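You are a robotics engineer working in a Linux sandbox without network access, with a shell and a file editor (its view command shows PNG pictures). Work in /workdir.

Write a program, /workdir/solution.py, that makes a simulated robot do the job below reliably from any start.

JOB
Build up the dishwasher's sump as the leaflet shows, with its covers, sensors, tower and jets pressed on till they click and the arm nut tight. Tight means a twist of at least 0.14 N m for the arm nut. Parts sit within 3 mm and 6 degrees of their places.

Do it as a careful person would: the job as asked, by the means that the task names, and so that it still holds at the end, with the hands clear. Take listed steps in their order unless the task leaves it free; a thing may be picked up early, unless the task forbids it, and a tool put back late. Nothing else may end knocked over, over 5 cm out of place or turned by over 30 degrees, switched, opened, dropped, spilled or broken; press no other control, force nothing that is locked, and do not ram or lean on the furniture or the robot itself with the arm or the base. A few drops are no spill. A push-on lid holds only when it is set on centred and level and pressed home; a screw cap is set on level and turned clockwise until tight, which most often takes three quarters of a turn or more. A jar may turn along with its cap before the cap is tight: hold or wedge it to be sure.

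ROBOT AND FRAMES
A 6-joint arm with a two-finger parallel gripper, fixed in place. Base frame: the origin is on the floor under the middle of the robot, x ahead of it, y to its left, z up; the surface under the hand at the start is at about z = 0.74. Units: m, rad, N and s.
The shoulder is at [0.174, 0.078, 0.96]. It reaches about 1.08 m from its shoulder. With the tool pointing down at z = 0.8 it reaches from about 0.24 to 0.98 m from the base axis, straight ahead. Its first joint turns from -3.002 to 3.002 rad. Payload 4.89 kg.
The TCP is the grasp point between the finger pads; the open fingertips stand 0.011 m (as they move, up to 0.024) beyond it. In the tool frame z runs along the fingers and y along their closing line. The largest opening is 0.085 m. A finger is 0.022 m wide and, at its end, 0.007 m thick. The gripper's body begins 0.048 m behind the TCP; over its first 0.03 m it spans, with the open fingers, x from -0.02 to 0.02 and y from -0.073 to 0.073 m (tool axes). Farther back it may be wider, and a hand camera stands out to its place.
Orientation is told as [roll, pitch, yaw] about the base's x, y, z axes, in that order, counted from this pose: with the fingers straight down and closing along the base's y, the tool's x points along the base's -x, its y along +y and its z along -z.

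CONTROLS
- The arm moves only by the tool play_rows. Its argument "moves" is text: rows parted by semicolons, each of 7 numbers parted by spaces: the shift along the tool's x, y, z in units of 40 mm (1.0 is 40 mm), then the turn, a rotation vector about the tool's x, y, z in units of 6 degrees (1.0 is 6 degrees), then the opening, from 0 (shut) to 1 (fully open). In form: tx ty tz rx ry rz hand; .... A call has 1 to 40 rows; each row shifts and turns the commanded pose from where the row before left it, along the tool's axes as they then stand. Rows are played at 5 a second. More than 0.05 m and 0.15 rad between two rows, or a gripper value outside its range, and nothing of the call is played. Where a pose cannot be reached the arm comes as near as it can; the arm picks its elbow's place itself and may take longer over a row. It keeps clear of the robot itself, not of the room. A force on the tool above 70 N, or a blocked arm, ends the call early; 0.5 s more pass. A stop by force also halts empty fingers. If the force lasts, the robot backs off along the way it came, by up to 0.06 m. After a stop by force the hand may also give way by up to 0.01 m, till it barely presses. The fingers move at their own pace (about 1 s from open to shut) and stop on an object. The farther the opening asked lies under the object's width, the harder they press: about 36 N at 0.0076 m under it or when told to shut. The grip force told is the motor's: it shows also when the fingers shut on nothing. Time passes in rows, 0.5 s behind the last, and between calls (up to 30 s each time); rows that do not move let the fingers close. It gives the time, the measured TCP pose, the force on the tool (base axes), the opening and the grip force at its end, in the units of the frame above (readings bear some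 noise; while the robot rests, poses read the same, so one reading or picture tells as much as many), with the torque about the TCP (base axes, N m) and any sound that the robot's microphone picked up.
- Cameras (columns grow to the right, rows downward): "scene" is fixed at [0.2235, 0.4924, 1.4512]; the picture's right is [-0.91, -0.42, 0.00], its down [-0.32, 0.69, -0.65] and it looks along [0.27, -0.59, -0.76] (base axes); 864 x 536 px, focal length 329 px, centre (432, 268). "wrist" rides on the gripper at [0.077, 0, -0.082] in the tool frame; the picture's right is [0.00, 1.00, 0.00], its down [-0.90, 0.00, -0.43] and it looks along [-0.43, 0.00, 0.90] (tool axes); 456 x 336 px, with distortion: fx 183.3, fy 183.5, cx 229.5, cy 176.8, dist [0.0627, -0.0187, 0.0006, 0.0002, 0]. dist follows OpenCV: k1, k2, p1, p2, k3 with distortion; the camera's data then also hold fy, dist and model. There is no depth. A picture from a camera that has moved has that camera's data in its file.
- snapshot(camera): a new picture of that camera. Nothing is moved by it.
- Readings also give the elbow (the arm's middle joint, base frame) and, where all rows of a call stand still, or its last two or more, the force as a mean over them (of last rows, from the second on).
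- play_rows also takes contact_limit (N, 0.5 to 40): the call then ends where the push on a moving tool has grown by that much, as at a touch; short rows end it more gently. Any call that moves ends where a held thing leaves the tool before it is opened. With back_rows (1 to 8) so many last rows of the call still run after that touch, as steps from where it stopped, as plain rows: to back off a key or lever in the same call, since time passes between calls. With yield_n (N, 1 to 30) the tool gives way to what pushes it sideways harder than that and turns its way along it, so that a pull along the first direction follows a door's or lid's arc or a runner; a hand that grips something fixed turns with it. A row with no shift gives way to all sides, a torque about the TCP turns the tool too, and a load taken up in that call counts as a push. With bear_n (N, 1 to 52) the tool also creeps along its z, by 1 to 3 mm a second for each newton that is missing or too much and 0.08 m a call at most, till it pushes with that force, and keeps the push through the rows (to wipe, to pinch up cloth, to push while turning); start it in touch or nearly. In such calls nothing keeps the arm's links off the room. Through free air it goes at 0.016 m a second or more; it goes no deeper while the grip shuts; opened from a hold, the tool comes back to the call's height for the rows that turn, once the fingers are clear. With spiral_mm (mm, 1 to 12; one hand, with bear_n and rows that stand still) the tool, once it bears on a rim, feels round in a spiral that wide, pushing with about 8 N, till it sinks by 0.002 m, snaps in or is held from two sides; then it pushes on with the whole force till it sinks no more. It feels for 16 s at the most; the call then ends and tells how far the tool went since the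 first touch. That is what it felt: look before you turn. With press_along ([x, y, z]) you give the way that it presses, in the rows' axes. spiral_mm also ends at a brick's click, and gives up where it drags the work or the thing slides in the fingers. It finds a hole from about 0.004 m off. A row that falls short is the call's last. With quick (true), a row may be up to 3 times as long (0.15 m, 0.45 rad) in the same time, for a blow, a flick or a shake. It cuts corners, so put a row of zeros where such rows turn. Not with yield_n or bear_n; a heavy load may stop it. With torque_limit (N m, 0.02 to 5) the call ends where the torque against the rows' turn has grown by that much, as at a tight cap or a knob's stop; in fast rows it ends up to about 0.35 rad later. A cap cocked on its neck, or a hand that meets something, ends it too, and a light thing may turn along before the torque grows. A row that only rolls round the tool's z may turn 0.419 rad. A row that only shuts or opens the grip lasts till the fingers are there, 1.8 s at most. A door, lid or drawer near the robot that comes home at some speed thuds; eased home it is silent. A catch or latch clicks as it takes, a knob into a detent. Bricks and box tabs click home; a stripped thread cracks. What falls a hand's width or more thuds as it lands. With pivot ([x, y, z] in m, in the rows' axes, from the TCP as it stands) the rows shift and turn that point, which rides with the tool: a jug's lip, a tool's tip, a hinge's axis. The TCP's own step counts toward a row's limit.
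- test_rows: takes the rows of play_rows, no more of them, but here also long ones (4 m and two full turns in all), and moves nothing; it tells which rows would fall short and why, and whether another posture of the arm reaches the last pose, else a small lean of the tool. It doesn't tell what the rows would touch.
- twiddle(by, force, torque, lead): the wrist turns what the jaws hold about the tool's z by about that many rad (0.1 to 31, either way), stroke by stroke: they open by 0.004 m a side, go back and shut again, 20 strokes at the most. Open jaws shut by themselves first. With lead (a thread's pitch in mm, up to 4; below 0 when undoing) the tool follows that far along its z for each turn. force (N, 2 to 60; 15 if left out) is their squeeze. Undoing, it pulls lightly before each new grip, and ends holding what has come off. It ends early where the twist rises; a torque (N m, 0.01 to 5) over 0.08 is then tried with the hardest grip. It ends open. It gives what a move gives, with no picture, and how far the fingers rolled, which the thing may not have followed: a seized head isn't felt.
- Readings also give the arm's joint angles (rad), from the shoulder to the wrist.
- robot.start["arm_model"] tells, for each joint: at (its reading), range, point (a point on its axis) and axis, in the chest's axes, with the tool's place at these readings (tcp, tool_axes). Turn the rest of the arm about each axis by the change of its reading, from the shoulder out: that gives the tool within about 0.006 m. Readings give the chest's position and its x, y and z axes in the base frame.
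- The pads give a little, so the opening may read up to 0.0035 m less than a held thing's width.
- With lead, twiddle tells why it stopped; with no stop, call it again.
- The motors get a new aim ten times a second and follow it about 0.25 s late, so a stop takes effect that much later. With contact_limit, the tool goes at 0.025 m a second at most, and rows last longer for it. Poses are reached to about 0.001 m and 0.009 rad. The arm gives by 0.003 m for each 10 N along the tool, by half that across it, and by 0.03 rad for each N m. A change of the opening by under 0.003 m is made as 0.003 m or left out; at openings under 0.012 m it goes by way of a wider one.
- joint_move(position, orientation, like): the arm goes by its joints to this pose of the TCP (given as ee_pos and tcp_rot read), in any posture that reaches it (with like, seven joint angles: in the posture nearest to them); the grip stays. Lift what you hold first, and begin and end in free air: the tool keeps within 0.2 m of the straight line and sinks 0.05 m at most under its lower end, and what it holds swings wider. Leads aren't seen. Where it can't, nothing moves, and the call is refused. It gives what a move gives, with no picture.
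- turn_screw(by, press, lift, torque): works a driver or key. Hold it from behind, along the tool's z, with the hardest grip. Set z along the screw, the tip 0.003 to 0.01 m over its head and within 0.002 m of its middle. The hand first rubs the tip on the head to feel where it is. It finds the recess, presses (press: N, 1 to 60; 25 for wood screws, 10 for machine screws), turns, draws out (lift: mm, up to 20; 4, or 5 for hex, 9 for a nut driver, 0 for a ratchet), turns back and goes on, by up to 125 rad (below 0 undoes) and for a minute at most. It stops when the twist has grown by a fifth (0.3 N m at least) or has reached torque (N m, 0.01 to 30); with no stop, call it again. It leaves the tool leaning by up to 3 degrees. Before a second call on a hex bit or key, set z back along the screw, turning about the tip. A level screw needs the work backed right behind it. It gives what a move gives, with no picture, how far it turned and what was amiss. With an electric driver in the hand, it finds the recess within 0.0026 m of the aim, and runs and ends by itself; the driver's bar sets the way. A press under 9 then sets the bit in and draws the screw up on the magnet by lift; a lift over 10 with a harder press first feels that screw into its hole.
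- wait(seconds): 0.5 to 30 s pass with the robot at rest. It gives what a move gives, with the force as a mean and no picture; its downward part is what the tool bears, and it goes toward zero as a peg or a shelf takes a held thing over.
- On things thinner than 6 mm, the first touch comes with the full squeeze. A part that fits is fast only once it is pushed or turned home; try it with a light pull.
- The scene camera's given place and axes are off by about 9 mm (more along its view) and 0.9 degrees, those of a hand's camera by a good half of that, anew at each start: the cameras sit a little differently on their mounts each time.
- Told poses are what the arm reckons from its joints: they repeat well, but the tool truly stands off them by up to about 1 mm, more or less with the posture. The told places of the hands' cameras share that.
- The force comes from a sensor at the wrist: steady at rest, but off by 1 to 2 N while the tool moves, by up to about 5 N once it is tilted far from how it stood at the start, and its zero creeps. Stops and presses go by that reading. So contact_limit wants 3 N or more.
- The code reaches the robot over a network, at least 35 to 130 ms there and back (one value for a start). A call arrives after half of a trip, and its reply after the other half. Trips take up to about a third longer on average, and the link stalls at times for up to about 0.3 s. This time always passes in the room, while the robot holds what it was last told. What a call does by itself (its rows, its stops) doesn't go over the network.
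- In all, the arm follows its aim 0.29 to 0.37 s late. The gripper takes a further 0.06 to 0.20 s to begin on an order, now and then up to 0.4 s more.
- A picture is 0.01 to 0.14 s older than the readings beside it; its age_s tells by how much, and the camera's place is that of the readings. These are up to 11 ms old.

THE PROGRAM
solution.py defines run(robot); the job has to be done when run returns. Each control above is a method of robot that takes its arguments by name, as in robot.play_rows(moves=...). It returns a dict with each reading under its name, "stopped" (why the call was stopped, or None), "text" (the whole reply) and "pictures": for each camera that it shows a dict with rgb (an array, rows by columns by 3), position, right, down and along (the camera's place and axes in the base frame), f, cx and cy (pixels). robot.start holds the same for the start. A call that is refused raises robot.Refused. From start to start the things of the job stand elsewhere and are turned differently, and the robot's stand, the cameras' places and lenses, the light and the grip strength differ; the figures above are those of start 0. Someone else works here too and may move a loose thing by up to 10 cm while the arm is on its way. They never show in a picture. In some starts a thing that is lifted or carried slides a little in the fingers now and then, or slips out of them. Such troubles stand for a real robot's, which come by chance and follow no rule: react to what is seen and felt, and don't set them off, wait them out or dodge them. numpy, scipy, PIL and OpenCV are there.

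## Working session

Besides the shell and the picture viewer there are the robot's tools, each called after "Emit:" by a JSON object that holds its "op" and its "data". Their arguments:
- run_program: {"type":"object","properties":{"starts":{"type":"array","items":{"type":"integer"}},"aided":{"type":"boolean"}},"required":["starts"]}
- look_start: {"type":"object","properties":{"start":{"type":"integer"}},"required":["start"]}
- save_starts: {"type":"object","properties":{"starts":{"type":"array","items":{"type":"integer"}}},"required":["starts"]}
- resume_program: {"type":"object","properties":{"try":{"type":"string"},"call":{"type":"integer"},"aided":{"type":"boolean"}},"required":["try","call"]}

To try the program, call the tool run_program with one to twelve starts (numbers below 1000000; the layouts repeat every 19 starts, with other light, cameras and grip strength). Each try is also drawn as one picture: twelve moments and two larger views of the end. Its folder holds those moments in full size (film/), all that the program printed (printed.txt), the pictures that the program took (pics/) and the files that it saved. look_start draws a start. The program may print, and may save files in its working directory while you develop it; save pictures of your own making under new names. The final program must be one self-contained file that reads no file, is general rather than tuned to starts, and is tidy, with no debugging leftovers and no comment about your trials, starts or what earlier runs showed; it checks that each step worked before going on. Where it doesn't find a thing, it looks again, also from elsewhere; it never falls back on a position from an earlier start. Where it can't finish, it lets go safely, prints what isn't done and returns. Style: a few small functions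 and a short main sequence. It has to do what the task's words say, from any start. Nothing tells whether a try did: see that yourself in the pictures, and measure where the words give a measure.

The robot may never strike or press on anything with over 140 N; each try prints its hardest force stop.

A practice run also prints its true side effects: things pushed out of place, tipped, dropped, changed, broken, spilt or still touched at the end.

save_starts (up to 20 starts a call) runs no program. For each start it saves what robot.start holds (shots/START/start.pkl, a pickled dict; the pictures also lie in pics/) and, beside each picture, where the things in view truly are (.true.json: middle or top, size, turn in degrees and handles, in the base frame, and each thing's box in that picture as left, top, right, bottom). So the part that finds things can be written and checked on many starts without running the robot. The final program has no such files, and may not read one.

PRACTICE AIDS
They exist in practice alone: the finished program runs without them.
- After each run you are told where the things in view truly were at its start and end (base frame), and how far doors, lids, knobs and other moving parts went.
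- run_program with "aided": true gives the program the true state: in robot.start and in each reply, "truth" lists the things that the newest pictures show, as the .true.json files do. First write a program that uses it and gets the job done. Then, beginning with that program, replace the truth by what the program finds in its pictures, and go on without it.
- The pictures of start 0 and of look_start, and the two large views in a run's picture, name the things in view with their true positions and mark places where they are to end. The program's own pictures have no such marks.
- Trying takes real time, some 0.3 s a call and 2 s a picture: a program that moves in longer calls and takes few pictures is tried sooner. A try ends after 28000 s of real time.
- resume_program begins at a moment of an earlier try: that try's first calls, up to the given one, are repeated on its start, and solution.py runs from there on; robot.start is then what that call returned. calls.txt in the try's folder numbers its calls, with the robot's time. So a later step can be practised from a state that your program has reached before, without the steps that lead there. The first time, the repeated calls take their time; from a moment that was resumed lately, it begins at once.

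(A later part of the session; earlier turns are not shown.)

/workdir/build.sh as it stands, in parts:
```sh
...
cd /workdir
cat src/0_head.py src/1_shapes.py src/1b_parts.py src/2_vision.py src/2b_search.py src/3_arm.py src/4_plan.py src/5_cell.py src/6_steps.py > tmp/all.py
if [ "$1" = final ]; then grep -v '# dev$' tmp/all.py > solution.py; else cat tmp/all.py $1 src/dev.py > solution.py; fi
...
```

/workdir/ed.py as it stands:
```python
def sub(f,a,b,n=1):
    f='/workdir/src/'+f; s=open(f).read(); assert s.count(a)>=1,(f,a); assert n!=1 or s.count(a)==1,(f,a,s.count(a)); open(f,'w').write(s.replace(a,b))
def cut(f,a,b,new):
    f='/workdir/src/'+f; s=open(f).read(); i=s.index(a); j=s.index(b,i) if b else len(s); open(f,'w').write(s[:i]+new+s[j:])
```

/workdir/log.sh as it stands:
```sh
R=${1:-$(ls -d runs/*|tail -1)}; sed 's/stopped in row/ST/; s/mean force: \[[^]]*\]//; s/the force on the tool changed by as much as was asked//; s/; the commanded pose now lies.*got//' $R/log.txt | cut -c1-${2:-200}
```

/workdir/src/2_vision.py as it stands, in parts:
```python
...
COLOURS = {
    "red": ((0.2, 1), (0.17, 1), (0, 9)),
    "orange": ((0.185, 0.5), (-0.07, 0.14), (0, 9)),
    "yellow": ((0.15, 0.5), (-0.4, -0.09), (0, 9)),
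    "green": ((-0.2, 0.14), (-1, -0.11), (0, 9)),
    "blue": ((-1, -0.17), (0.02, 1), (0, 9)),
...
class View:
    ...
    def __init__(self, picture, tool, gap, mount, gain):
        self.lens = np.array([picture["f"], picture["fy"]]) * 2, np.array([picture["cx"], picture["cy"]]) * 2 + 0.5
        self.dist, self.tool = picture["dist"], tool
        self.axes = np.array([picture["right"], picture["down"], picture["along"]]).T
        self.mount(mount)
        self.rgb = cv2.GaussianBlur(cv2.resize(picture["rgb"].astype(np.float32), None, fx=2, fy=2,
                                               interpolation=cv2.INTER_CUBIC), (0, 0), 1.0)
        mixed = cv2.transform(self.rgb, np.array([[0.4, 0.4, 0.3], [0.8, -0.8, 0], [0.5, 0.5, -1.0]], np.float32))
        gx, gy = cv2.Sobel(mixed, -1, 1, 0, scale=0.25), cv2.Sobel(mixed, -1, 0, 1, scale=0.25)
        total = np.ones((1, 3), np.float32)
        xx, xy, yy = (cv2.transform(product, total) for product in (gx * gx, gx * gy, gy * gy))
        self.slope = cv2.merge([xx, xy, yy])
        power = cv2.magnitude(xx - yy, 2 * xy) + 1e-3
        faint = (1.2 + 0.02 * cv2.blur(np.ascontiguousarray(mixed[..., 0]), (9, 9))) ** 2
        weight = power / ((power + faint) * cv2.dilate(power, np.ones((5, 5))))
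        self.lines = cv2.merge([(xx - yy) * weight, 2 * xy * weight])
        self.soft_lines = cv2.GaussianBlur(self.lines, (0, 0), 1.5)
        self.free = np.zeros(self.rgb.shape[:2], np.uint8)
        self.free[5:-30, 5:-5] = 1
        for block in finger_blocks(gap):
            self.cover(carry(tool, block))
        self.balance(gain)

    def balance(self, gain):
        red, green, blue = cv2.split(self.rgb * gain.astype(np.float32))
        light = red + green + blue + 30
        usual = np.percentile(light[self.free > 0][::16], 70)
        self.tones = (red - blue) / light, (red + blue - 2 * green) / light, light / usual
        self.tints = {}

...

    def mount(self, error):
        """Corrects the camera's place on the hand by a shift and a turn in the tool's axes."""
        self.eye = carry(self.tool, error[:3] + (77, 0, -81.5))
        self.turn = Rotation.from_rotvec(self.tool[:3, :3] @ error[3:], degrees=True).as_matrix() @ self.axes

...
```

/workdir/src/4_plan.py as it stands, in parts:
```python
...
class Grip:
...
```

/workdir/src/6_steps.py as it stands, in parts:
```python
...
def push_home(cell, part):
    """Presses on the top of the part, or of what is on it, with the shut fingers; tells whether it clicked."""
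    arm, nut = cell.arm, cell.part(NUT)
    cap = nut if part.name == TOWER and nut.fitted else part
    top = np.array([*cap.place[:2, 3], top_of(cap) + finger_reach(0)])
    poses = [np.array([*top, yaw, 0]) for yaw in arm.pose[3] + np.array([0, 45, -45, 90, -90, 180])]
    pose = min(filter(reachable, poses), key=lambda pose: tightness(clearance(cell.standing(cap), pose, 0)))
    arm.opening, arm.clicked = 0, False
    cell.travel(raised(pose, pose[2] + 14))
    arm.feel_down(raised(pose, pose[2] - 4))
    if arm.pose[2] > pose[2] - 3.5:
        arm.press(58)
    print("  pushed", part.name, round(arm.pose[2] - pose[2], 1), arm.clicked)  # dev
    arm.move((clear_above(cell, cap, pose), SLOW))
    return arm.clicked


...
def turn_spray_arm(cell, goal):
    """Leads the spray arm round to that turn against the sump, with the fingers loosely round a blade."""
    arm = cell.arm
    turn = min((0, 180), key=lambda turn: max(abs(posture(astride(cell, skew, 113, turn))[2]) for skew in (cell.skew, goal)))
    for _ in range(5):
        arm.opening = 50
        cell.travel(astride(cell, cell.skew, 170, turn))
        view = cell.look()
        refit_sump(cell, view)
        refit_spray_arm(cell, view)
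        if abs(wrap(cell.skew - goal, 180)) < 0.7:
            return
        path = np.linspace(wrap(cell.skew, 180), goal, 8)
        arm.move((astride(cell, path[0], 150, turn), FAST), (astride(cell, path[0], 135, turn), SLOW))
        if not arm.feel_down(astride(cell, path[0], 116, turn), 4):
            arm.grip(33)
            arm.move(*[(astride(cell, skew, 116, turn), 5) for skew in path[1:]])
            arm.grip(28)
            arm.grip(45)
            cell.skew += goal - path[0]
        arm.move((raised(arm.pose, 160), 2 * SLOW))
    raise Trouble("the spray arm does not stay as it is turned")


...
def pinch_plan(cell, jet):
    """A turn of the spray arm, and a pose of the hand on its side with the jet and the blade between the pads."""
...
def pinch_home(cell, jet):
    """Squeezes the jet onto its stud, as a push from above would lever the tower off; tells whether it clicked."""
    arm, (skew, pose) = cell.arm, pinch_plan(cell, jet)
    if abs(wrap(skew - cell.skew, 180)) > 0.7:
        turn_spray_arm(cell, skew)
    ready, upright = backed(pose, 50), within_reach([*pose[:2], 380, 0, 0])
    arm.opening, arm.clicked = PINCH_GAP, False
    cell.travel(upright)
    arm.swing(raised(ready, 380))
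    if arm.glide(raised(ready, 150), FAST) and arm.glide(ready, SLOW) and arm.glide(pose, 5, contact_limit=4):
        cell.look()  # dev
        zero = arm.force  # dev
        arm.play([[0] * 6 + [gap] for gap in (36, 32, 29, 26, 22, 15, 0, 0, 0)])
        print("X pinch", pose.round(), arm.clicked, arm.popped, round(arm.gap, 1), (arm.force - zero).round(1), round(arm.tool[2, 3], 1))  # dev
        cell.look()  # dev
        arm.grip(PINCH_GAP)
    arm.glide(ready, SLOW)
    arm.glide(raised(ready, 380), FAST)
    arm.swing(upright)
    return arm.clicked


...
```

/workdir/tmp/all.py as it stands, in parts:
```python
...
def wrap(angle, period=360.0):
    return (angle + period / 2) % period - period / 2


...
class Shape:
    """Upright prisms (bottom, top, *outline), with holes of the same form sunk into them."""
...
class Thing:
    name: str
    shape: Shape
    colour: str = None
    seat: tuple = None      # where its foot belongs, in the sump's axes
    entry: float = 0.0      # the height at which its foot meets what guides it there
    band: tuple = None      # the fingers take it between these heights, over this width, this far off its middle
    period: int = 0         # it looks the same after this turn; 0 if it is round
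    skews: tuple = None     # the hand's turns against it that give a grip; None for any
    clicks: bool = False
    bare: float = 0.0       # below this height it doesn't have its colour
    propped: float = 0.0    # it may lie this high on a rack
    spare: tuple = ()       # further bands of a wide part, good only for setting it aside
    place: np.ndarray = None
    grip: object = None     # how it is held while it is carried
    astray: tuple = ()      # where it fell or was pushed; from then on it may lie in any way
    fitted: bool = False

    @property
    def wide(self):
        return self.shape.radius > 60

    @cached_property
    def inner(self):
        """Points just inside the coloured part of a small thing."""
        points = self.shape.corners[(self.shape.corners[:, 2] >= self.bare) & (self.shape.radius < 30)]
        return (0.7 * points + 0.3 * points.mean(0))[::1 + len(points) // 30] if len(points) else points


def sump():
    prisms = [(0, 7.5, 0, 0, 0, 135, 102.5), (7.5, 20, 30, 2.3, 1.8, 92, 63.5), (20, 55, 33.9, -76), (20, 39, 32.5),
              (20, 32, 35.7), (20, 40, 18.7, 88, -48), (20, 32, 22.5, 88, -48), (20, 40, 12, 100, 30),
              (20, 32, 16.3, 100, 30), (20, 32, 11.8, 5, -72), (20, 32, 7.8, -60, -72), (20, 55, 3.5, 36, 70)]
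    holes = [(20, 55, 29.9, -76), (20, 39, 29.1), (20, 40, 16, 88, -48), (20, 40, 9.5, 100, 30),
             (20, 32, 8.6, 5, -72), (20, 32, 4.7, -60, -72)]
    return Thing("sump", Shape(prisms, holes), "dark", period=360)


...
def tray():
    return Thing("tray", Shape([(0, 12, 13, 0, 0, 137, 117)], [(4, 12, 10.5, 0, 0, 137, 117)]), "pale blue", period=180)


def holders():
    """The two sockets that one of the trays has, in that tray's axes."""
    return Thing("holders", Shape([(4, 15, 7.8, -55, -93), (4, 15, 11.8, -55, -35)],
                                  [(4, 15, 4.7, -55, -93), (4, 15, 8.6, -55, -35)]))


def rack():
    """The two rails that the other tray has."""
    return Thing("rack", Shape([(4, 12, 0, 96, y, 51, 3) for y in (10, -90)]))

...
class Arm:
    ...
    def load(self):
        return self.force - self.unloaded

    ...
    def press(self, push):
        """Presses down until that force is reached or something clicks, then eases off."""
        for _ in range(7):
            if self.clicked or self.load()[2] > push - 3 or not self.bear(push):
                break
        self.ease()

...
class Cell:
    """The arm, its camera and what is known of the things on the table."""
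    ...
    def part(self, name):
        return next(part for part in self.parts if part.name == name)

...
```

```bash
cd /workdir && for r in runs/021_*; do echo ${r:14} $(grep -E '^  X (spin|tight)' $r/log.txt | sed 's/  X spin //; s/\[[^]]*\] \(-\?[0-9.]*\) \(-\?[0-9]*\) /\1 \2 /; s/True/T/g; s/False/F/g' | tr '\n' '|') $(grep pushed $r/log.txt | sed 's/  pushed//' | tr '\n' ';'); done | cut -c1-420; echo; ./log.sh runs/021_start55 190 | grep -B7 -A8 '#347 ' ; ./log.sh runs/021_start39 150 | sed -n '/#400 /,/#452 /p' | grep -E 'skew|sump'
```

```text
39 117.4 0.02 139 T F|115.9 0.03 139 T F|114.6 0.04 139 T F|113.0 0.05 139 T F|111.8 0.03 139 T F| X tight [ 0.04 -0.03 0.03 0.06]|111.1 -0.01 61 T T| X tight [0.37]| spray tower -0.7 False; spray tower -0.7 False;
41 117.0 0.02 139 T F|115.4 0.01 139 T F|113.0 0.0 139 T F|112.7 0.04 139 T F| X tight [0.05 0.03 0.05 0.03]|111.3 0.03 139 T F| X tight [0.03 0.02 0.03 0.02]|110.5 -0.03 41 T T| X tight [0.34]| spray tower 0.0 True; spray tower -0.6 False; spray tower -0.7 False;
42 117.3 0.02 139 F F|115.9 0.02 139 F F|114.4 0.02 139 F F|112.7 0.03 139 F F|111.5 0.03 139 F F|110.8 -0.02 89 F T| X tight [0.18 0.22]| valve cap 0.2 True; heat probe -0.3 True; spray tower 0.4 True; spray tower -0.6 False; spray tower -0.7 False;
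44
45 116.6 0.02 139 F F|115.3 -0.01 139 T F|113.5 0.05 139 T F|112.1 0.01 139 T F| X tight [0.03 0.03 0.02 0. ]|110.8 0.04 139 T F| X tight [ 0.03 0.04 -0.02 0.04]|110.1 -0.01 36 T T| X tight [0.35]| float stop -0.4 True; spray tower -0.5 False; spray tower -0.6 False;
47 116.8 0.01 139 T F|115.3 0.03 139 T F|113.9 0.01 139 T F|112.6 0.02 139 T F| X tight [0.01 0.02 0.02 0.03]|110.8 0.02 139 T F| X tight [0.03 0.02 0.03 0.02]|110.5 0.02 33 T T| X tight [0.3]| spray tower 0.0 True; spray tower -0.6 False; spray tower -0.6 False;
49 117.3 0.01 139 T F|114.6 -0.01 139 T F|114.3 0.03 139 T F|112.9 0.06 139 T F| X tight [0.03 0.04 0.05 0.03]|111.4 0.04 139 T F| X tight [0.05 0.03 0.04 0.03]|110.8 0.0 51 T T| X tight [0.32]| spray tower -0.8 False; spray tower -0.8 False;
52 116.9 0.01 139 F F|115.4 0.0 139 F F|113.9 0.04 139 F F|112.6 0.02 139 F F|111.0 0.03 139 F F|110.5 -0.03 83 F T| X tight [0.27]| drain cover -0.2 True; spray tower -2.3 False; spray tower -0.7 False; spray tower -0.5 False;
53 117.1 0.03 139 F F|115.7 0.02 139 F F|114.5 0.02 139 F F|113.0 0.01 139 F F|111.5 0.03 139 F F|110.7 0.0 105 F T| X tight [0.28]| float stop 0.1 True; soil sensor -0.1 True; spray tower 0.2 True; spray tower 13.6 False; spray tower -0.6 False; spray tower -0.7 False;
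54 116.2 0.02 138 F F|114.7 0.03 139 F F|113.3 0.03 139 F F|111.8 0.02 139 F F|110.4 0.03 139 F F|109.7 0.0 97 F T| X tight [0.3]| valve cap -0.9 True; spray tower -0.7 True; spray tower 12.3 False; spray tower -0.7 False; spray tower -0.8 False;
55 116.4 0.0 139 F F|115.1 0.03 139 F F|113.5 0.06 139 F F|112.0 0.02 139 F F|110.6 0.03 139 F F|110.0 -0.01 85 F T| X tight [0.18 0.19 0.22]| float stop -0.9 True; spray tower -0.6 True; spray tower -0.4 False; spray tower -0.6 False;
56 116.9 0.01 139 F F|115.6 0.02 139 F F|114.1 0.05 139 F F|112.7 0.05 139 F F|111.4 0.04 139 F F|110.5 -0.03 84 F T| X tight [0.21 0.19 0.28]| spray tower -0.5 False; spray tower -0.6 False;

   #340 t672 w3744 play n6 {'contact_limit': 5.0} p(634.0 285.2 149.0) y94 l-0 F[0.4, -0.6, 1.0] T0.010 g0.0/38 ST 6: ; the commanded pose now lies on the ro
   #341 t674 w3761 play n3  p(634.0 285.2 148.7) y94 l-0 F[-2.0, -1.0, 10.8] T0.000 g0.0/38 
   #342 t675 w3781 play n3  p(633.9 285.2 148.5) y94 l-0 F[-2.0, -2.1, 20.7] T0.010 g0.0/38 
   #343 t676 w3801 play n3  p(633.8 285.2 148.5) y94 l-0 F[-4.8, 0.0, 31.4] T0.010 g0.0/38 
   #344 t678 w3820 play n3  p(633.7 285.2 148.4) y94 l-0 F[-4.6, -0.9, 41.7] T0.000 g0.0/38 
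   #345 t679 w3838 play n3  p(633.5 285.3 148.2) y94 l-0 F[-2.1, -0.5, 48.3] T0.010 g0.0/38 
   #346 t681 w3857 play n3  p(633.4 285.3 148.2) y94 l-0 F[0.0, -1.0, 54.5] T0.010 g0.0/38 
   #347 t683 w3889 play n3  p(634.6 286.2 148.9) y94 l0 F[-0.6, -1.8, 5.7] T0.010 g0.0/38 stops so far: 1, the hardest at 70 N | ST 3: the force on the tool passed its limit at 70 N (the rea
   #348 t684 w3907 play n3  p(634.5 286.1 148.9) y94 l-0 F[-0.4, -1.0, 5.0] T0.000 g0.0/38 stops so far: 1, the hardest at 70 N
  pushed spray tower -0.4 False
   #349 t686 w3918 play n2  p(634.4 285.0 158.6) y94 l-0 F[0.2, -0.3, -0.4] T0.000 g0.0/36 stops so far: 1, the hardest at 70 N
   #350 t690 w3933 play n19  p(595.2 74.5 50.9) y90 l0 F[0.4, -0.4, 0.0] T0.010 g45.2/0 stops so far: 1, the hardest at 70 N
   #351 snapshot
  close first end jet 0.66 [595.6  75.4   4. ] -0.0 0 shift [ 0.2 -0.1  0. ]
  grip first end jet [595.6  75.4  31.1  90.    0. ] 28 True [643. 163. 135.  79.   0.] [ 0.   0.  27.1] 0
   #352 t694 w3945 play n1  p(595.2 74.5 51.0) y90 l0 F[0.4, -0.5, 0.1] T0.000 g28.4/0 stops so far: 1, the hardest at 70 N
  sump 0.44 [-0.1 -0.7] -0.01
  skew 19.63 0.24 [ 0.6 -0.9]
  sump 0.48 [-0.1  0.5] 0.11
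  skew 0.91 0.26 [-1.  -0.7]
  sump 0.48 [0.3 0.1] -0.04
  skew 0.74 0.24 [-0.9  0. ]
  sump 0.48 [-0.3 -0.1] -0.06
  skew 0.92 0.27 [-0.9 -0.9]
  sump 0.48 [0.1 0.3] 0.11
  skew 0.91 0.25 [-1.1 -0.3]
```

View /workdir/runs/021_start56/film.png

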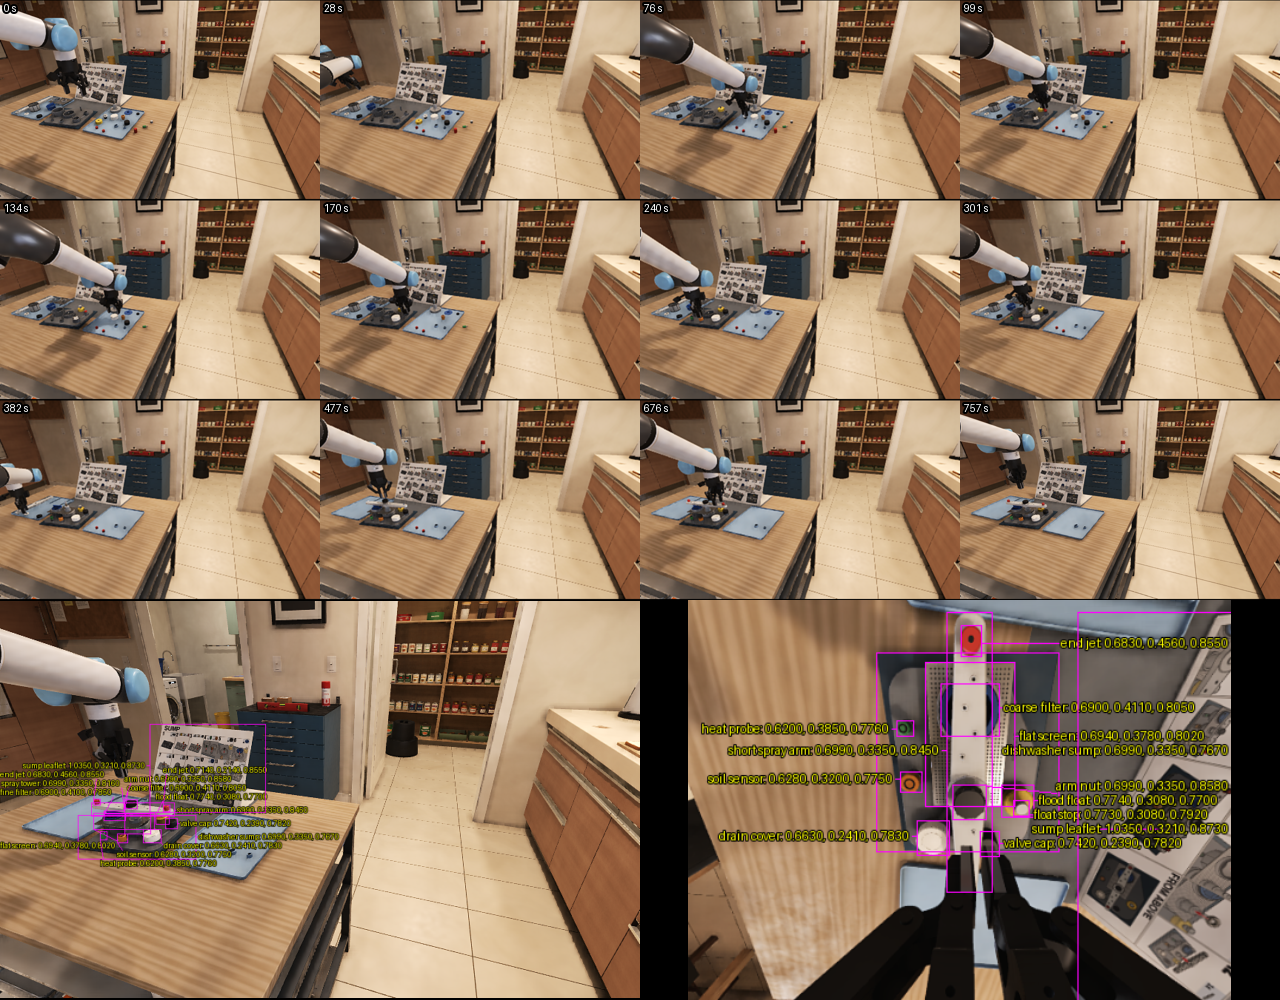

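```bash
cd /workdir && for s in 39 41 45 47 49 52 53 54; do echo == $s; ./log.sh runs/021_start$s 170 | sed -n '/grip arm nut/,/grip first end/p' | grep -B1 -A1 'heard' | cut -c4- | sed 's/ t[0-9]* w[0-9]* play//'; done; python - <<'E'
import pickle
rec=pickle.load(open('/workdir/runs/021_start49/rec.pkl','rb'))
print(rec[287][2]['text'][-400:])
E
```

```text
== 39
#267 n3  p(743.1 283.6 158.7) y172 l0 F[-1.1, 1.1, 20.1] T0.010 g11.7/0 
#268 n13 {'bear_n': 30, 'torque_limit': 0.18} p(743.1 284.2 156.8) y-127 l0 F[-0.6, 1.2, 29.4] T0.030 g12.0/1 heard: pop
 spin 117.4 [-0.7  0.7 28.5] 0.02 139 True False
#269 n3  p(743.2 284.3 157.2) y-127 l0 F[-0.3, 2.7, 8.8] T0.010 g11.7/1 
#270 n3  p(743.2 282.9 166.8) y-127 l-0 F[0.6, 0.0, 0.4] T-0.010 g11.7/0 heard: snap
#271 n13  p(743.0 283.2 167.1) y172 l0 F[0.1, 0.0, 0.2] T0.000 g11.7/0 
== 41
#304 n3  p(698.8 240.2 157.9) y169 l0 F[-1.4, 0.3, 19.3] T0.020 g12.5/1 
#305 n13 {'bear_n': 30, 'torque_limit': 0.18} p(697.9 242.0 156.4) y-130 l0 F[-5.6, 3.5, 29.8] T0.030 g10.8/3 heard: pop
 spin 117.0 [-5.   4.1 30.6] 0.02 139 True False
#306 n3  p(698.1 241.9 156.8) y-130 l0 F[-1.5, 1.4, 7.3] T0.000 g10.1/1 
#307 n3  p(697.5 241.1 166.8) y-130 l0 F[-0.5, -1.4, -1.6] T0.000 g12.7/0 heard: snap | ST 3: the held thing left the tool; the commanded pose is now t
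#308 n13  p(697.4 241.4 166.6) y169 l-0 F[-0.8, -1.2, -1.4] T0.010 g12.7/0 
== 45
#301 n3  p(655.9 196.9 156.1) y166 l0 F[-1.7, 1.3, 22.2] T0.020 g12.0/0 
#302 n13 {'bear_n': 30, 'torque_limit': 0.18} p(655.7 196.9 154.7) y-133 l0 F[-8.2, 0.0, 30.8] T0.000 g10.0/6 heard: pop
 spin 115.3 [-8.6 -0.4 30.6] -0.01 139 True False
#303 n3  p(656.0 196.9 155.0) y-133 l0 F[1.1, 1.3, 6.2] T-0.010 g11.2/0 
#304 n3  p(655.0 196.4 166.6) y-133 l0 F[0.1, 0.3, 0.3] T-0.010 g11.2/0 heard: snap
#305 n13  p(655.7 197.0 166.8) y166 l-0 F[0.0, 0.0, 0.4] T0.010 g11.2/0 
== 47
#269 n3  p(746.5 179.3 158.1) y164 l1 F[-1.8, 0.7, 18.7] T0.020 g12.5/0 
#270 n13 {'bear_n': 30, 'torque_limit': 0.18} p(746.7 180.5 156.2) y-135 l0 F[-3.5, 3.1, 29.1] T0.030 g11.3/6 heard: pop
 spin 116.8 [-2.7  2.8 29.4] 0.01 139 True False
#271 n3  p(746.9 180.6 156.5) y-135 l0 F[-1.5, 2.4, 9.3] T-0.010 g10.5/1 
#272 n3  p(746.0 179.9 165.5) y-135 l0 F[-0.5, 0.1, -1.2] T0.000 g13.3/0 heard: snap | ST 3: the held thing left the tool; the commanded pose is now th
#273 n13  p(745.9 180.0 165.5) y164 l0 F[-0.8, -0.1, -0.7] T0.010 g13.3/0 
== 49
#286 n3  p(675.5 333.7 158.3) y177 l0 F[-0.4, 0.2, 20.3] T0.000 g12.4/0 
#287 n13 {'bear_n': 30, 'torque_limit': 0.18} p(676.3 334.6 156.7) y-121 l0 F[-3.1, 2.8, 28.4] T0.010 g9.6/5 heard: pop
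 spin 117.3 [-3.2  2.5 28. ] 0.01 139 True False
#288 n3  p(676.3 334.6 157.1) y-121 l0 F[2.1, 1.8, 8.6] T-0.010 g8.7/1 
#289 n3  p(675.5 333.7 166.5) y-121 l-0 F[-0.3, 0.3, 0.4] T-0.030 g12.4/0 heard: snap | ST 3: the held thing left the tool; the commanded pose is now t
#290 n13  p(675.5 333.8 166.8) y177 l-0 F[-0.5, 0.6, 0.7] T-0.010 g12.4/0 
== 52
#250 n3  p(639.4 229.3 146.4) y126 l0 F[-0.3, 2.2, 10.4] T0.040 g29.6/46 
#251 n3  p(639.6 228.9 146.2) y96 l-0 F[2.4, 1.7, 10.0] T0.040 g29.6/46 heard: pop
#252 n3  p(639.7 228.6 146.0) y66 l0 F[1.4, -1.2, 10.2] T0.050 g29.6/46 

#257 n3  p(639.8 228.4 145.8) y-54 l-0 F[0.1, -2.7, 3.9] T0.020 g29.6/46 
#258 n1  p(639.8 228.3 145.7) y-54 l-0 F[-0.1, -0.5, -0.5] T0.000 g37.1/0 heard: snap
#259 n4  p(639.8 228.7 170.0) y-54 l-0 F[-0.5, 0.0, -0.8] T-0.010 g37.1/0 
== 53
#268 n2  p(670.4 289.0 153.0) y166 l0 F[0.0, -0.3, 0.5] T0.000 g29.9/55 
#269 n3 {'contact_limit': 5} p(669.7 289.2 148.4) y166 l0 F[0.4, -0.6, 1.3] T0.000 g29.9/56 heard: pop | ST 3: ; the commanded pose now lies on the ro
owered arm nut (0, 0) 5 1.0
== 54
#269 n2  p(717.3 335.1 152.4) y165 l-0 F[0.2, -0.1, 0.3] T0.010 g30.1/48 
#270 n3 {'contact_limit': 5} p(716.8 335.3 147.0) y165 l-0 F[0.3, -0.3, -1.6] T0.010 g30.1/48 heard: pop | ST 3: ; the commanded pose now lies on the r
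owered arm nut (0, 0) 5 0.1
007, 0.003, -2.119]
force: [-3.1, 2.8, 28.4]
wrist_torque: [-0.03, 0.07, 0.01]
finger_gap: 0.0096
gripper_force: 4.9
joint angles: [0.307, 0.59, 0.0, 1.445, 2.042, 1.574, 2.426]
elbow: [0.2841, 0.0781, 1.3131]
joints allow a turn about the tool's z of: [0.524, -5.411]
chest position: [-0.0006, -0.0001, 0.9602]
chest axes: [[1.0, 0.0, 0.0007], [0.0, 1.0, 0.0002], [-0.0007, -0.0002, 1.0]]
heard: pop
```

```bash
cd /workdir && grep -n 'rgb\|\.tones\|\.tints' src/*.py dv.py | cut -c1-170 && python - <<'E'
from ed import *
f='2_vision.py'
sub(f,'''        self.rgb = cv2.GaussianBlur(cv2.resize(picture["rgb"].astype(np.float32), None, fx=2, fy=2,
                                               interpolation=cv2.INTER_CUBIC), (0, 0), 1.0)
        mixed''','''        self.small = picture["rgb"]
        mixed''')
sub(f,'''np.zeros(self.rgb.shape[:2], np.uint8)''','''np.zeros(mixed.shape[:2], np.uint8)''')
cut(f,'    def balance(','    def mount(','''    @property
    def rgb(self):
        return cv2.GaussianBlur(cv2.resize(self.small.astype(np.float32), None, fx=2, fy=2, interpolation=cv2.INTER_CUBIC), (0, 0), 1.0)

    def balance(self, gain):
        self.gain, self.last_tint = gain.astype(np.float32), (None, None)

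    def tint(self, colour):
        """How well each pixel has the colour, from 0 to 1."""
        if colour != self.last_tint[0]:
            red, green, blue = cv2.split(self.rgb * self.gain)
            light = red + green + blue + 30
            tones = (red - blue) / light, (red + blue - 2 * green) / light, light / np.percentile(light[self.free > 0][::16], 70)
            inside = [np.minimum(tone - low, high - tone) / soft
                      for tone, (low, high), soft in zip(tones, COLOURS[colour], (0.03, 0.03, 0.25))]
            self.last_tint = colour, np.clip(np.min(inside, 0) + 0.5, 0, 1).astype(np.float32)
        return self.last_tint[1]

''')
f='6_steps.py'
sub(f,'arm.press(58)','arm.press(53)')
sub(f,'if abs(wrap(cell.skew - goal, 180)) < 0.7:','if abs(wrap(cell.skew - goal, 180)) < 1.6:')
sub(f,'''    if abs(wrap(skew - cell.skew, 180)) > 0.7:
        turn_spray_arm(cell, skew)
''','''    while abs(wrap(skew - cell.skew, 180)) > 1.6:
        turn_spray_arm(cell, skew)
        skew, pose = pinch_plan(cell, jet)
''')
E
cat > tmp/res.py <<'E'

def resumed(robot, run, call):
    import pickle
    ST = pickle.load(open(f'/workdir/runs/{run}/states.pkl', 'rb')); st = ST[max(k for k in ST if k <= call)]
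    c = Cell(robot); c.mount, c.gain, c.sump.place = st['mount'], st['gain'], st['sump']
    c.trays = [replace(tray(), place=p) for p in st['trays']]; c.fixtures = [replace(t, place=p) for t, p in zip((holders(), rack()), st['fixtures'])]
    c.leaflet = Thing('leaflet', Shape(st['leaflet'][1]), place=st['leaflet'][0])
    for p in c.parts: p.place, p.fitted = st['parts'][p.name]
    c.arm.opening = c.arm.gap
    if st['held']:
        c.held = c.part(st['held'][0]); c.held.grip = Grip(c.arm.pose, st['held'][2], 40, st['held'][1], None, True); c.arm.opening = st['held'][2] - 12
    return c
E
./log.sh runs/021_start53 170 | sed -n '/grip arm nut/,/X spin/p' | cut -c3- | sed 's/ t[0-9]* w[0-9]* play//'
```

```text
src/2_vision.py:35:        self.rgb = cv2.GaussianBlur(cv2.resize(picture["rgb"].astype(np.float32), None, fx=2, fy=2,
src/2_vision.py:37:        mixed = cv2.transform(self.rgb, np.array([[0.4, 0.4, 0.3], [0.8, -0.8, 0], [0.5, 0.5, -1.0]], np.float32))
src/2_vision.py:47:        self.free = np.zeros(self.rgb.shape[:2], np.uint8)
src/2_vision.py:54:        red, green, blue = cv2.split(self.rgb * gain.astype(np.float32))
src/2_vision.py:57:        self.tones = (red - blue) / light, (red + blue - 2 * green) / light, light / usual
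src/2_vision.py:58:        self.tints = {}
src/2_vision.py:62:        if colour not in self.tints:
src/2_vision.py:64:                      for tone, (low, high), soft in zip(self.tones, COLOURS[colour], (0.03, 0.03, 0.25))]
src/2_vision.py:65:            self.tints[colour] = np.clip(np.min(inside, 0) + 0.5, 0, 1).astype(np.float32)
src/2_vision.py:66:        return self.tints[colour]
src/5_cell.py:90:        table = np.median(views[0].rgb[10:150].reshape(-1, 3), 0) / WOOD
src/5_cell.py:110:    grey = np.median(np.vstack([sample(view.rgb, view.project(deck))[view.shows(deck)] for view in views]), 0)
dv.py:24:    im=cv2.warpAffine(v.rgb[:,:,::-1].copy(),A,(size,size),flags=cv2.INTER_CUBIC); im=(np.clip(im/255*gain,0,1)**0.75*255).astype(np.uint8)
dv.py:40:    for k in ('rgb','slope','lines','soft_lines','free'): setattr(w,k,getattr(v,k)[a[1]:b[1],a[0]:b[0]].copy())
dv.py:46:    c=np.median(sample(w.rgb,w.project(pts))[w.shows(pts)],0); return c.mean()/c
grip arm nut [640.1 529.3  30.3 -30.    0. ] 43 True [670. 289. 147. 166.   0.] [ 0.  -0.  26.3] 0
 #263 n1  p(639.4 529.1 54.7) y-30 l-0 F[-0.1, 0.0, 0.6] T0.010 g44.6/0 
 #264 n7 {'contact_limit': 6} p(640.4 529.8 30.9) y-30 l-0 F[0.0, -0.4, 0.2] T0.000 g44.6/0 
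 #265 n1  p(640.4 529.9 30.9) y-30 l-0 F[0.1, -0.5, 0.2] T0.010 g29.9/56 
 #266 n31  p(670.4 288.9 159.1) y166 l0 F[-0.4, -0.1, -0.6] T0.000 g29.9/55 
 #267 snapshot
hold arm nut 0.33 0.33 0 0
sump 0.43 [0.2 0.1] -0.04
 #268 n2  p(670.4 289.0 153.0) y166 l0 F[0.0, -0.3, 0.5] T0.000 g29.9/55 
 #269 n3 {'contact_limit': 5} p(669.7 289.2 148.4) y166 l0 F[0.4, -0.6, 1.3] T0.000 g29.9/56 heard: pop | ST 3: ; the commanded pose now lies on the ro
lowered arm nut (0, 0) 5 1.0
 #270 n3  p(670.0 288.7 148.2) y136 l0 F[0.1, 0.5, 7.7] T0.010 g29.9/56 
 #271 n3  p(670.1 288.4 147.8) y106 l0 F[-1.6, -0.4, 10.4] T0.030 g29.9/56 
 #272 n3  p(669.9 288.5 147.7) y76 l0 F[-2.3, -0.5, 12.6] T0.020 g29.9/56 
 #273 n3  p(669.4 288.2 147.7) y46 l0 F[-0.4, -0.2, 12.0] T0.020 g29.9/55 
 #274 n3  p(669.6 288.6 147.6) y16 l0 F[-2.2, -0.9, 11.7] T0.040 g29.9/55 
 #275 n3  p(669.2 288.6 147.4) y-14 l-0 F[-0.4, -0.2, 12.0] T0.020 g29.9/56 
 #276 n3  p(669.3 288.7 147.3) y-44 l0 F[0.6, -0.1, 11.9] T0.040 g29.9/56 
 #277 n3  p(669.6 289.1 147.5) y-44 l0 F[-0.1, -1.0, 6.2] T0.010 g29.9/56 
 #278 n1  p(669.6 289.1 147.6) y-44 l0 F[0.3, -0.8, 0.2] T0.010 g36.7/0 
 #279 n4  p(669.4 289.0 171.1) y-44 l0 F[-0.3, -0.2, -0.4] T0.000 g36.7/0 
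 #280 n11  p(670.7 288.7 159.5) y-89 l0 F[-0.6, -0.2, 2.3] T0.000 g0.0/46 
 #281 n6 {'contact_limit': 5.0} p(670.7 288.9 159.5) y-89 l0 F[-0.3, -0.8, 1.8] T0.000 g0.0/46 ST 4: ; the commanded pose now lies on the ro
 #282 n3  p(670.3 288.7 159.2) y-89 l0 F[0.2, 0.1, 10.9] T0.010 g0.0/46 
 #283 n3  p(670.5 288.3 159.1) y-89 l0 F[-0.8, 0.1, 20.3] T0.010 g0.0/46 
 #284 n3  p(671.2 288.8 158.5) y-89 l0 F[0.1, -0.6, 30.2] T0.000 g0.0/46 
 #285 n3  p(670.6 288.5 157.7) y-89 l0 F[-3.3, 0.0, 38.8] T0.010 g0.0/45 
 #286 n3  p(670.6 288.6 157.7) y-89 l0 F[-5.1, -2.7, 49.0] T0.010 g0.0/46 
 #287 n3  p(670.4 288.6 157.6) y-89 l0 F[-4.3, -1.9, 56.8] T0.020 g0.0/46 
 #288 n3  p(670.3 288.5 157.6) y-89 l0 F[-1.9, -0.5, 60.4] T0.020 g0.0/45 
 #289 n3  p(670.6 288.6 158.0) y-89 l0 F[3.4, -0.7, 16.4] T0.030 g0.0/45 
pushed spray tower 13.6 False
 #290 n3  p(669.8 288.6 163.3) y-89 l0 F[0.1, -0.4, 0.2] T-0.010 g0.0/45 
 #291 snapshot
seated arm nut 0.41 [ 0.3 -0.1  0. ] 0
 #292 n36  p(669.9 288.5 178.2) y174 l0 F[0.0, -0.9, 0.1] T-0.010 g11.9/0 
 #293 n3  p(669.5 289.1 165.8) y174 l0 F[-0.1, -0.4, 0.3] T0.000 g11.9/0 
 #294 n4 {'contact_limit': 5.0} p(670.0 289.2 158.6) y174 l0 F[0.1, -0.9, 1.5] T0.000 g11.9/0 ST 4: ; the commanded pose now lies on the ro
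 #295 n3  p(669.9 289.3 158.4) y174 l0 F[-2.1, -1.4, 10.7] T-0.010 g11.9/0 
 #296 n3  p(669.8 289.2 158.2) y174 l0 F[-2.1, -0.4, 20.5] T-0.010 g11.9/0 
 #297 n13 {'bear_n': 30, 'torque_limit': 0.18} p(669.2 289.5 156.5) y-125 l1 F[-4.9, 1.5, 29.0] T0.030 g12.2/2 
X spin 117.1 [-4.8  1.9 28.7] 0.03 139 False False
```

```bash
cd /workdir && ls && wc -l src/* && cat build.sh && cat src/0_head.py src/3_arm.py
```

```text
__pycache__
base.py
build.sh
dv.py
ed.py
lib.py
log.sh
pics
runs
shots
solution.py
src
start0
tmp
   77 src/0_head.py
  119 src/1_shapes.py
   93 src/1b_parts.py
  228 src/2_vision.py
  197 src/2b_search.py
  147 src/3_arm.py
  148 src/4_plan.py
  151 src/5_cell.py
  501 src/6_steps.py
   60 src/dev.py
 1721 total
#!/bin/sh
cd /workdir
cat src/0_head.py src/1_shapes.py src/1b_parts.py src/2_vision.py src/2b_search.py src/3_arm.py src/4_plan.py src/5_cell.py src/6_steps.py > tmp/all.py
if [ "$1" = final ]; then grep -v '# dev$' tmp/all.py > solution.py; else cat tmp/all.py $1 src/dev.py > solution.py; fi
python -m py_compile solution.py && wc -l solution.py
"""Builds up the dishwasher sump with the wrist camera and the force sensor.

Lengths are in mm with z counted from the table top, angles in degrees. A hand pose is
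(x, y, z, yaw, lean): the closing line stays level, and a positive lean raises the camera.
A sixth number, 90 or -90, rolls the hand onto its side, so that the closing line is upright.
"""
from contextlib import suppress
from dataclasses import dataclass, replace
from functools import cached_property, lru_cache
from itertools import product

import cv2
import numpy as np
from scipy.optimize import least_squares
from scipy.spatial.transform import Rotation

TABLE = np.array([0.0, 0.0, 740.0])
SHOULDER = np.array([60.0, 0.0, 220.0])
GIVE = 0.12, 0.4  # mm that the hand is told to go on into a contact for each N, sideways and downwards
FAST, SLOW = 42.0, 12.0  # mm a row
FULL_GAP, PINCH_GAP = 85.0, 41
WOOD = (1.175, 1.0, 0.79)
NUT, SPRAY_ARM, TOWER, JETS = "arm nut", "spray arm", "spray tower", ("first end jet", "second end jet")
CLEAR_MATCH, POOR_MATCH = 0.55, 0.3
ASIDE = 15  # the least cost of a grip that only leads to a spot on the table
ROUND_ABOUT = [(0, 0), (1.7, 0), (-1.7, 0), (0, 1.6), (0, -1.6), (3.4, 0), (-3.4, 0), (5, 0), (-5, 0)]


class Trouble(Exception):
    """A step did not work out and may be tried anew."""


class Failure(Exception):
    """The job can't be finished."""


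# ---------------------------------------------------------------- frames

def frame(x=0.0, y=0.0, z=0.0, yaw=0.0, pitch=0.0):
    c, s, k, t = np.cos(np.radians(yaw)), np.sin(np.radians(yaw)), np.cos(np.radians(pitch)), np.sin(np.radians(pitch))
    return np.array([[c * k, -s, c * t, x], [s * k, c, s * t, y], [-t, 0, k, z], [0, 0, 0, 1]])


def rolled(angle):
    return frame(yaw=-90) @ frame(pitch=angle) @ frame(yaw=90)


def hand_frame(pose):
    tool = frame(*pose[:5]) @ np.diag([-1.0, 1.0, -1.0, 1.0])
    return tool if len(pose) == 5 else tool @ rolled(-pose[5])


def pose_of(tool):
    """The hand pose of a tool frame."""
    yaw = np.degrees(np.arctan2(-tool[0, 1], tool[1, 1]))
    return np.array([*tool[:3, 3], yaw, np.degrees(np.arctan2(tool[2, 0], -tool[2, 2]))])


def carry(place, points):
    return points @ place[:3, :3].T + place[:3, 3]


def heading(place):
    return np.degrees(np.arctan2(-place[0, 1], place[1, 1]))


def wrap(angle, period=360.0):
    return (angle + period / 2) % period - period / 2


def apart(pose, other):
    return np.abs(np.append(pose[:3] - other[:3], wrap(pose[3:] - other[3:])))


def raised(pose, z):
    return np.array([*pose[:2], z, *pose[3:]])


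# ---------------------------------------------------------------- arm

def posture(pose):
    """How far the arm is stretched (1 is the most that is used), its first and last joint, and its wrist's housings."""
    tool = hand_frame(pose)
    along = tool[:3, 2]
    wrist = tool[:3, 3] - 242 * along - SHOULDER
    first = np.arctan2(wrist[1], wrist[0]) - np.arcsin(134 / np.hypot(*wrist[:2]))
    side = np.array([-np.sin(first), np.cos(first), 0])
    out = np.array([-along[2] * side[1], along[2] * side[0], along[0] * side[1] - along[1] * side[0]])
    out = out / np.linalg.norm(out) if len(pose) == 5 else np.array([0, 0, -1.0])
    last = np.arctan2(out @ tool[:3, 1], -out @ tool[:3, 0])
    housings = np.array([wrist, wrist - 100 * out, wrist - 100 * out - 134 * side])
    return np.linalg.norm(housings[2]) / 803, np.degrees(first), np.degrees(last), housings + SHOULDER


def fifth_joint(pose):
    return 90.0 if len(pose) == 5 else wrap(pose[3] + pose[5] - posture(pose)[1] - 90)


def reachable(pose):
    stretch, _, last, _ = posture(pose)
    return stretch <= 1 and abs(last) <= 166 and (len(pose) == 5 or 25 < abs(fifth_joint(pose)) < 145)


def within_reach(pose):
    """The pose, drawn towards the robot as far as the arm needs it."""
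    pose = np.array(pose, float)
    while posture(pose)[0] > 1.005:
        pose[:2] *= 0.997
    return pose


class Arm:
    def __init__(self, robot):
        self.robot = robot
        self.opening, self.clicked, self.popped = FULL_GAP, False, False
        self.read(robot.start)
        self.aim, self.unloaded = self.tool, self.force

    def read(self, reply):
        self.tool = np.eye(4)
        self.tool[:3, :3] = Rotation.from_euler("xyz", reply["tcp_rot"]).as_matrix() * (-1, 1, -1)
        self.tool[:3, 3] = np.array(reply["ee_pos"]) * 1000 - TABLE
        self.pose = pose_of(self.tool)
        self.gap = reply["finger_gap"] * 1000
        self.force, self.twist = np.array(reply["force"]), reply["wrist_torque"][2]
        self.joints = np.degrees(reply["joint angles"])
        self.stopped = reply["stopped"]
        heard = reply["text"].partition("heard")[2]
        self.popped |= "pop" in heard
        self.clicked = "snap" in heard or "click" in heard or self.clicked and "pop" not in heard

    def play(self, rows, **options):
        """Plays rows of (shift in mm, turn in degrees, opening in mm); tells whether all were played."""
        gripping = self.gap > self.opening + 1.5
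        for batch in (np.array(rows[i:i + 40], float) for i in range(0, len(rows), 40)):
            moves = ";".join(" ".join(f"{value:.5f}" for value in row) for row in batch / (40, 40, 40, 6, 6, 6, FULL_GAP))
            self.read(self.robot.play_rows(moves=moves, **options))
            for row in batch:
                self.aim = self.aim @ nudged(np.eye(4), row[:6])
            if self.stopped or "bear_n" in options:
                self.aim = self.tool
            if gripping and self.stopped and "left the tool" in self.stopped:
                raise Trouble("it slipped out of the fingers")
            if self.stopped:
                return False
        return True

    def rows_through(self, legs):
        """Rows along straight legs (pose, mm a row), turning the way that the last joint allows."""
        rows, tool, start, roll = [], self.aim, pose_of(self.aim), self.joints[0] - self.joints[-1]
        for pose, step in legs:
            _, first, last, _ = posture(pose)
            way = pose - start
            way[3] = first - last - roll + wrap(way[3] - (first - last - roll))
            count = int(max(1, np.ceil(np.linalg.norm(way[:3]) / step), np.ceil(np.hypot(*way[3:]) / 8.2)))
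            for i in range(1, count + 1):
                between = hand_frame(within_reach(start + way * i / count))
                rows.append([*change_between(tool, between), self.opening])
                tool = between
            start, roll = pose, first - last
        return rows

    def move(self, *legs):
        """Moves through free air and comes to rest. The aim is drawn towards the readings, which wander round it."""
        if not self.play(self.rows_through(legs) + [self.row()]):
            raise Trouble(f"a move ended early: {self.stopped}")
        self.aim = self.aim @ nudged(np.eye(4), 0.3 * change_between(self.aim, self.tool))
        self.unloaded = self.force

    def swing(self, pose):
        """Goes by the joints to the pose; with the hand on its side, the wrist's housings stay on top."""
        _, first, last, _ = posture(pose)
        second, third = self.joints[[1, 3]]
        like = np.radians([first, second, 0, third, second + third - 90 * (len(pose) > 5), fifth_joint(pose), last])
        tool = hand_frame(pose)
        turn = Rotation.from_matrix(tool[:3, :3] * (-1, 1, -1)).as_euler("xyz")
        self.read(self.robot.joint_move(position=((tool[:3, 3] + TABLE) / 1000).tolist(), orientation=turn.tolist(), like=like.tolist()))
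        print("  swung", np.degrees(like).round(), self.joints.round(), change_between(tool, self.tool).round(1))  # dev
        self.aim = tool

    def glide(self, pose, step, **options):
        """Goes straight to a pose that is turned as the hand is; tells whether it got there."""
        way = change_between(self.aim, hand_frame(pose))
        count = int(np.linalg.norm(way[:3]) / step) + 1
        return self.play([[*way / count, self.opening]] * count + [self.row()], **options)

    def row(self, shift=(0, 0, 0), roll=0.0):
        return [*shift @ self.tool[:3, :3], 0, 0, roll, self.opening]

    def feel_down(self, pose, force=5.0):
        """Goes straight over the pose and slowly down to it; tells whether it touched something on the way."""
        legs = [(raised(pose, max(self.pose[2] - 1, pose[2])), 4), (pose, 4)]
        touched = not self.play(self.rows_through(legs), contact_limit=force)
        if touched and "row's line" in self.stopped:
            self.aim = hand_frame(raised(pose, self.pose[2]))
        return touched

    def load(self):
        return self.force - self.unloaded

    def sink(self, depth):
        """The shift that goes this much deeper into a contact without the arm's give pushing it outwards."""
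        return -depth * np.array([*0.06 * self.pose[:2] / np.hypot(*self.pose[:2]), 1])

    def bear(self, push, roll=0.0):
        """Takes one step towards pressing straight down with that force."""
        load = self.load()
        shift = load * (GIVE[0], GIVE[0], 0) + self.sink(min(push - load[2], 13) * GIVE[1])
        return self.play([self.row(shift / 3, roll / 3)] * 3)

    def press(self, push):
        """Presses down until that force is reached or something clicks, then eases off."""
        for _ in range(7):
            if self.clicked or self.load()[2] > push - 3 or not self.bear(push):
                break
        self.ease()

    def ease(self):
        if np.linalg.norm(self.load()) > 5:
            self.bear(2)

    def grip(self, opening):
        self.opening = float(np.clip(opening, 0, FULL_GAP))
        self.play([self.row()])
```

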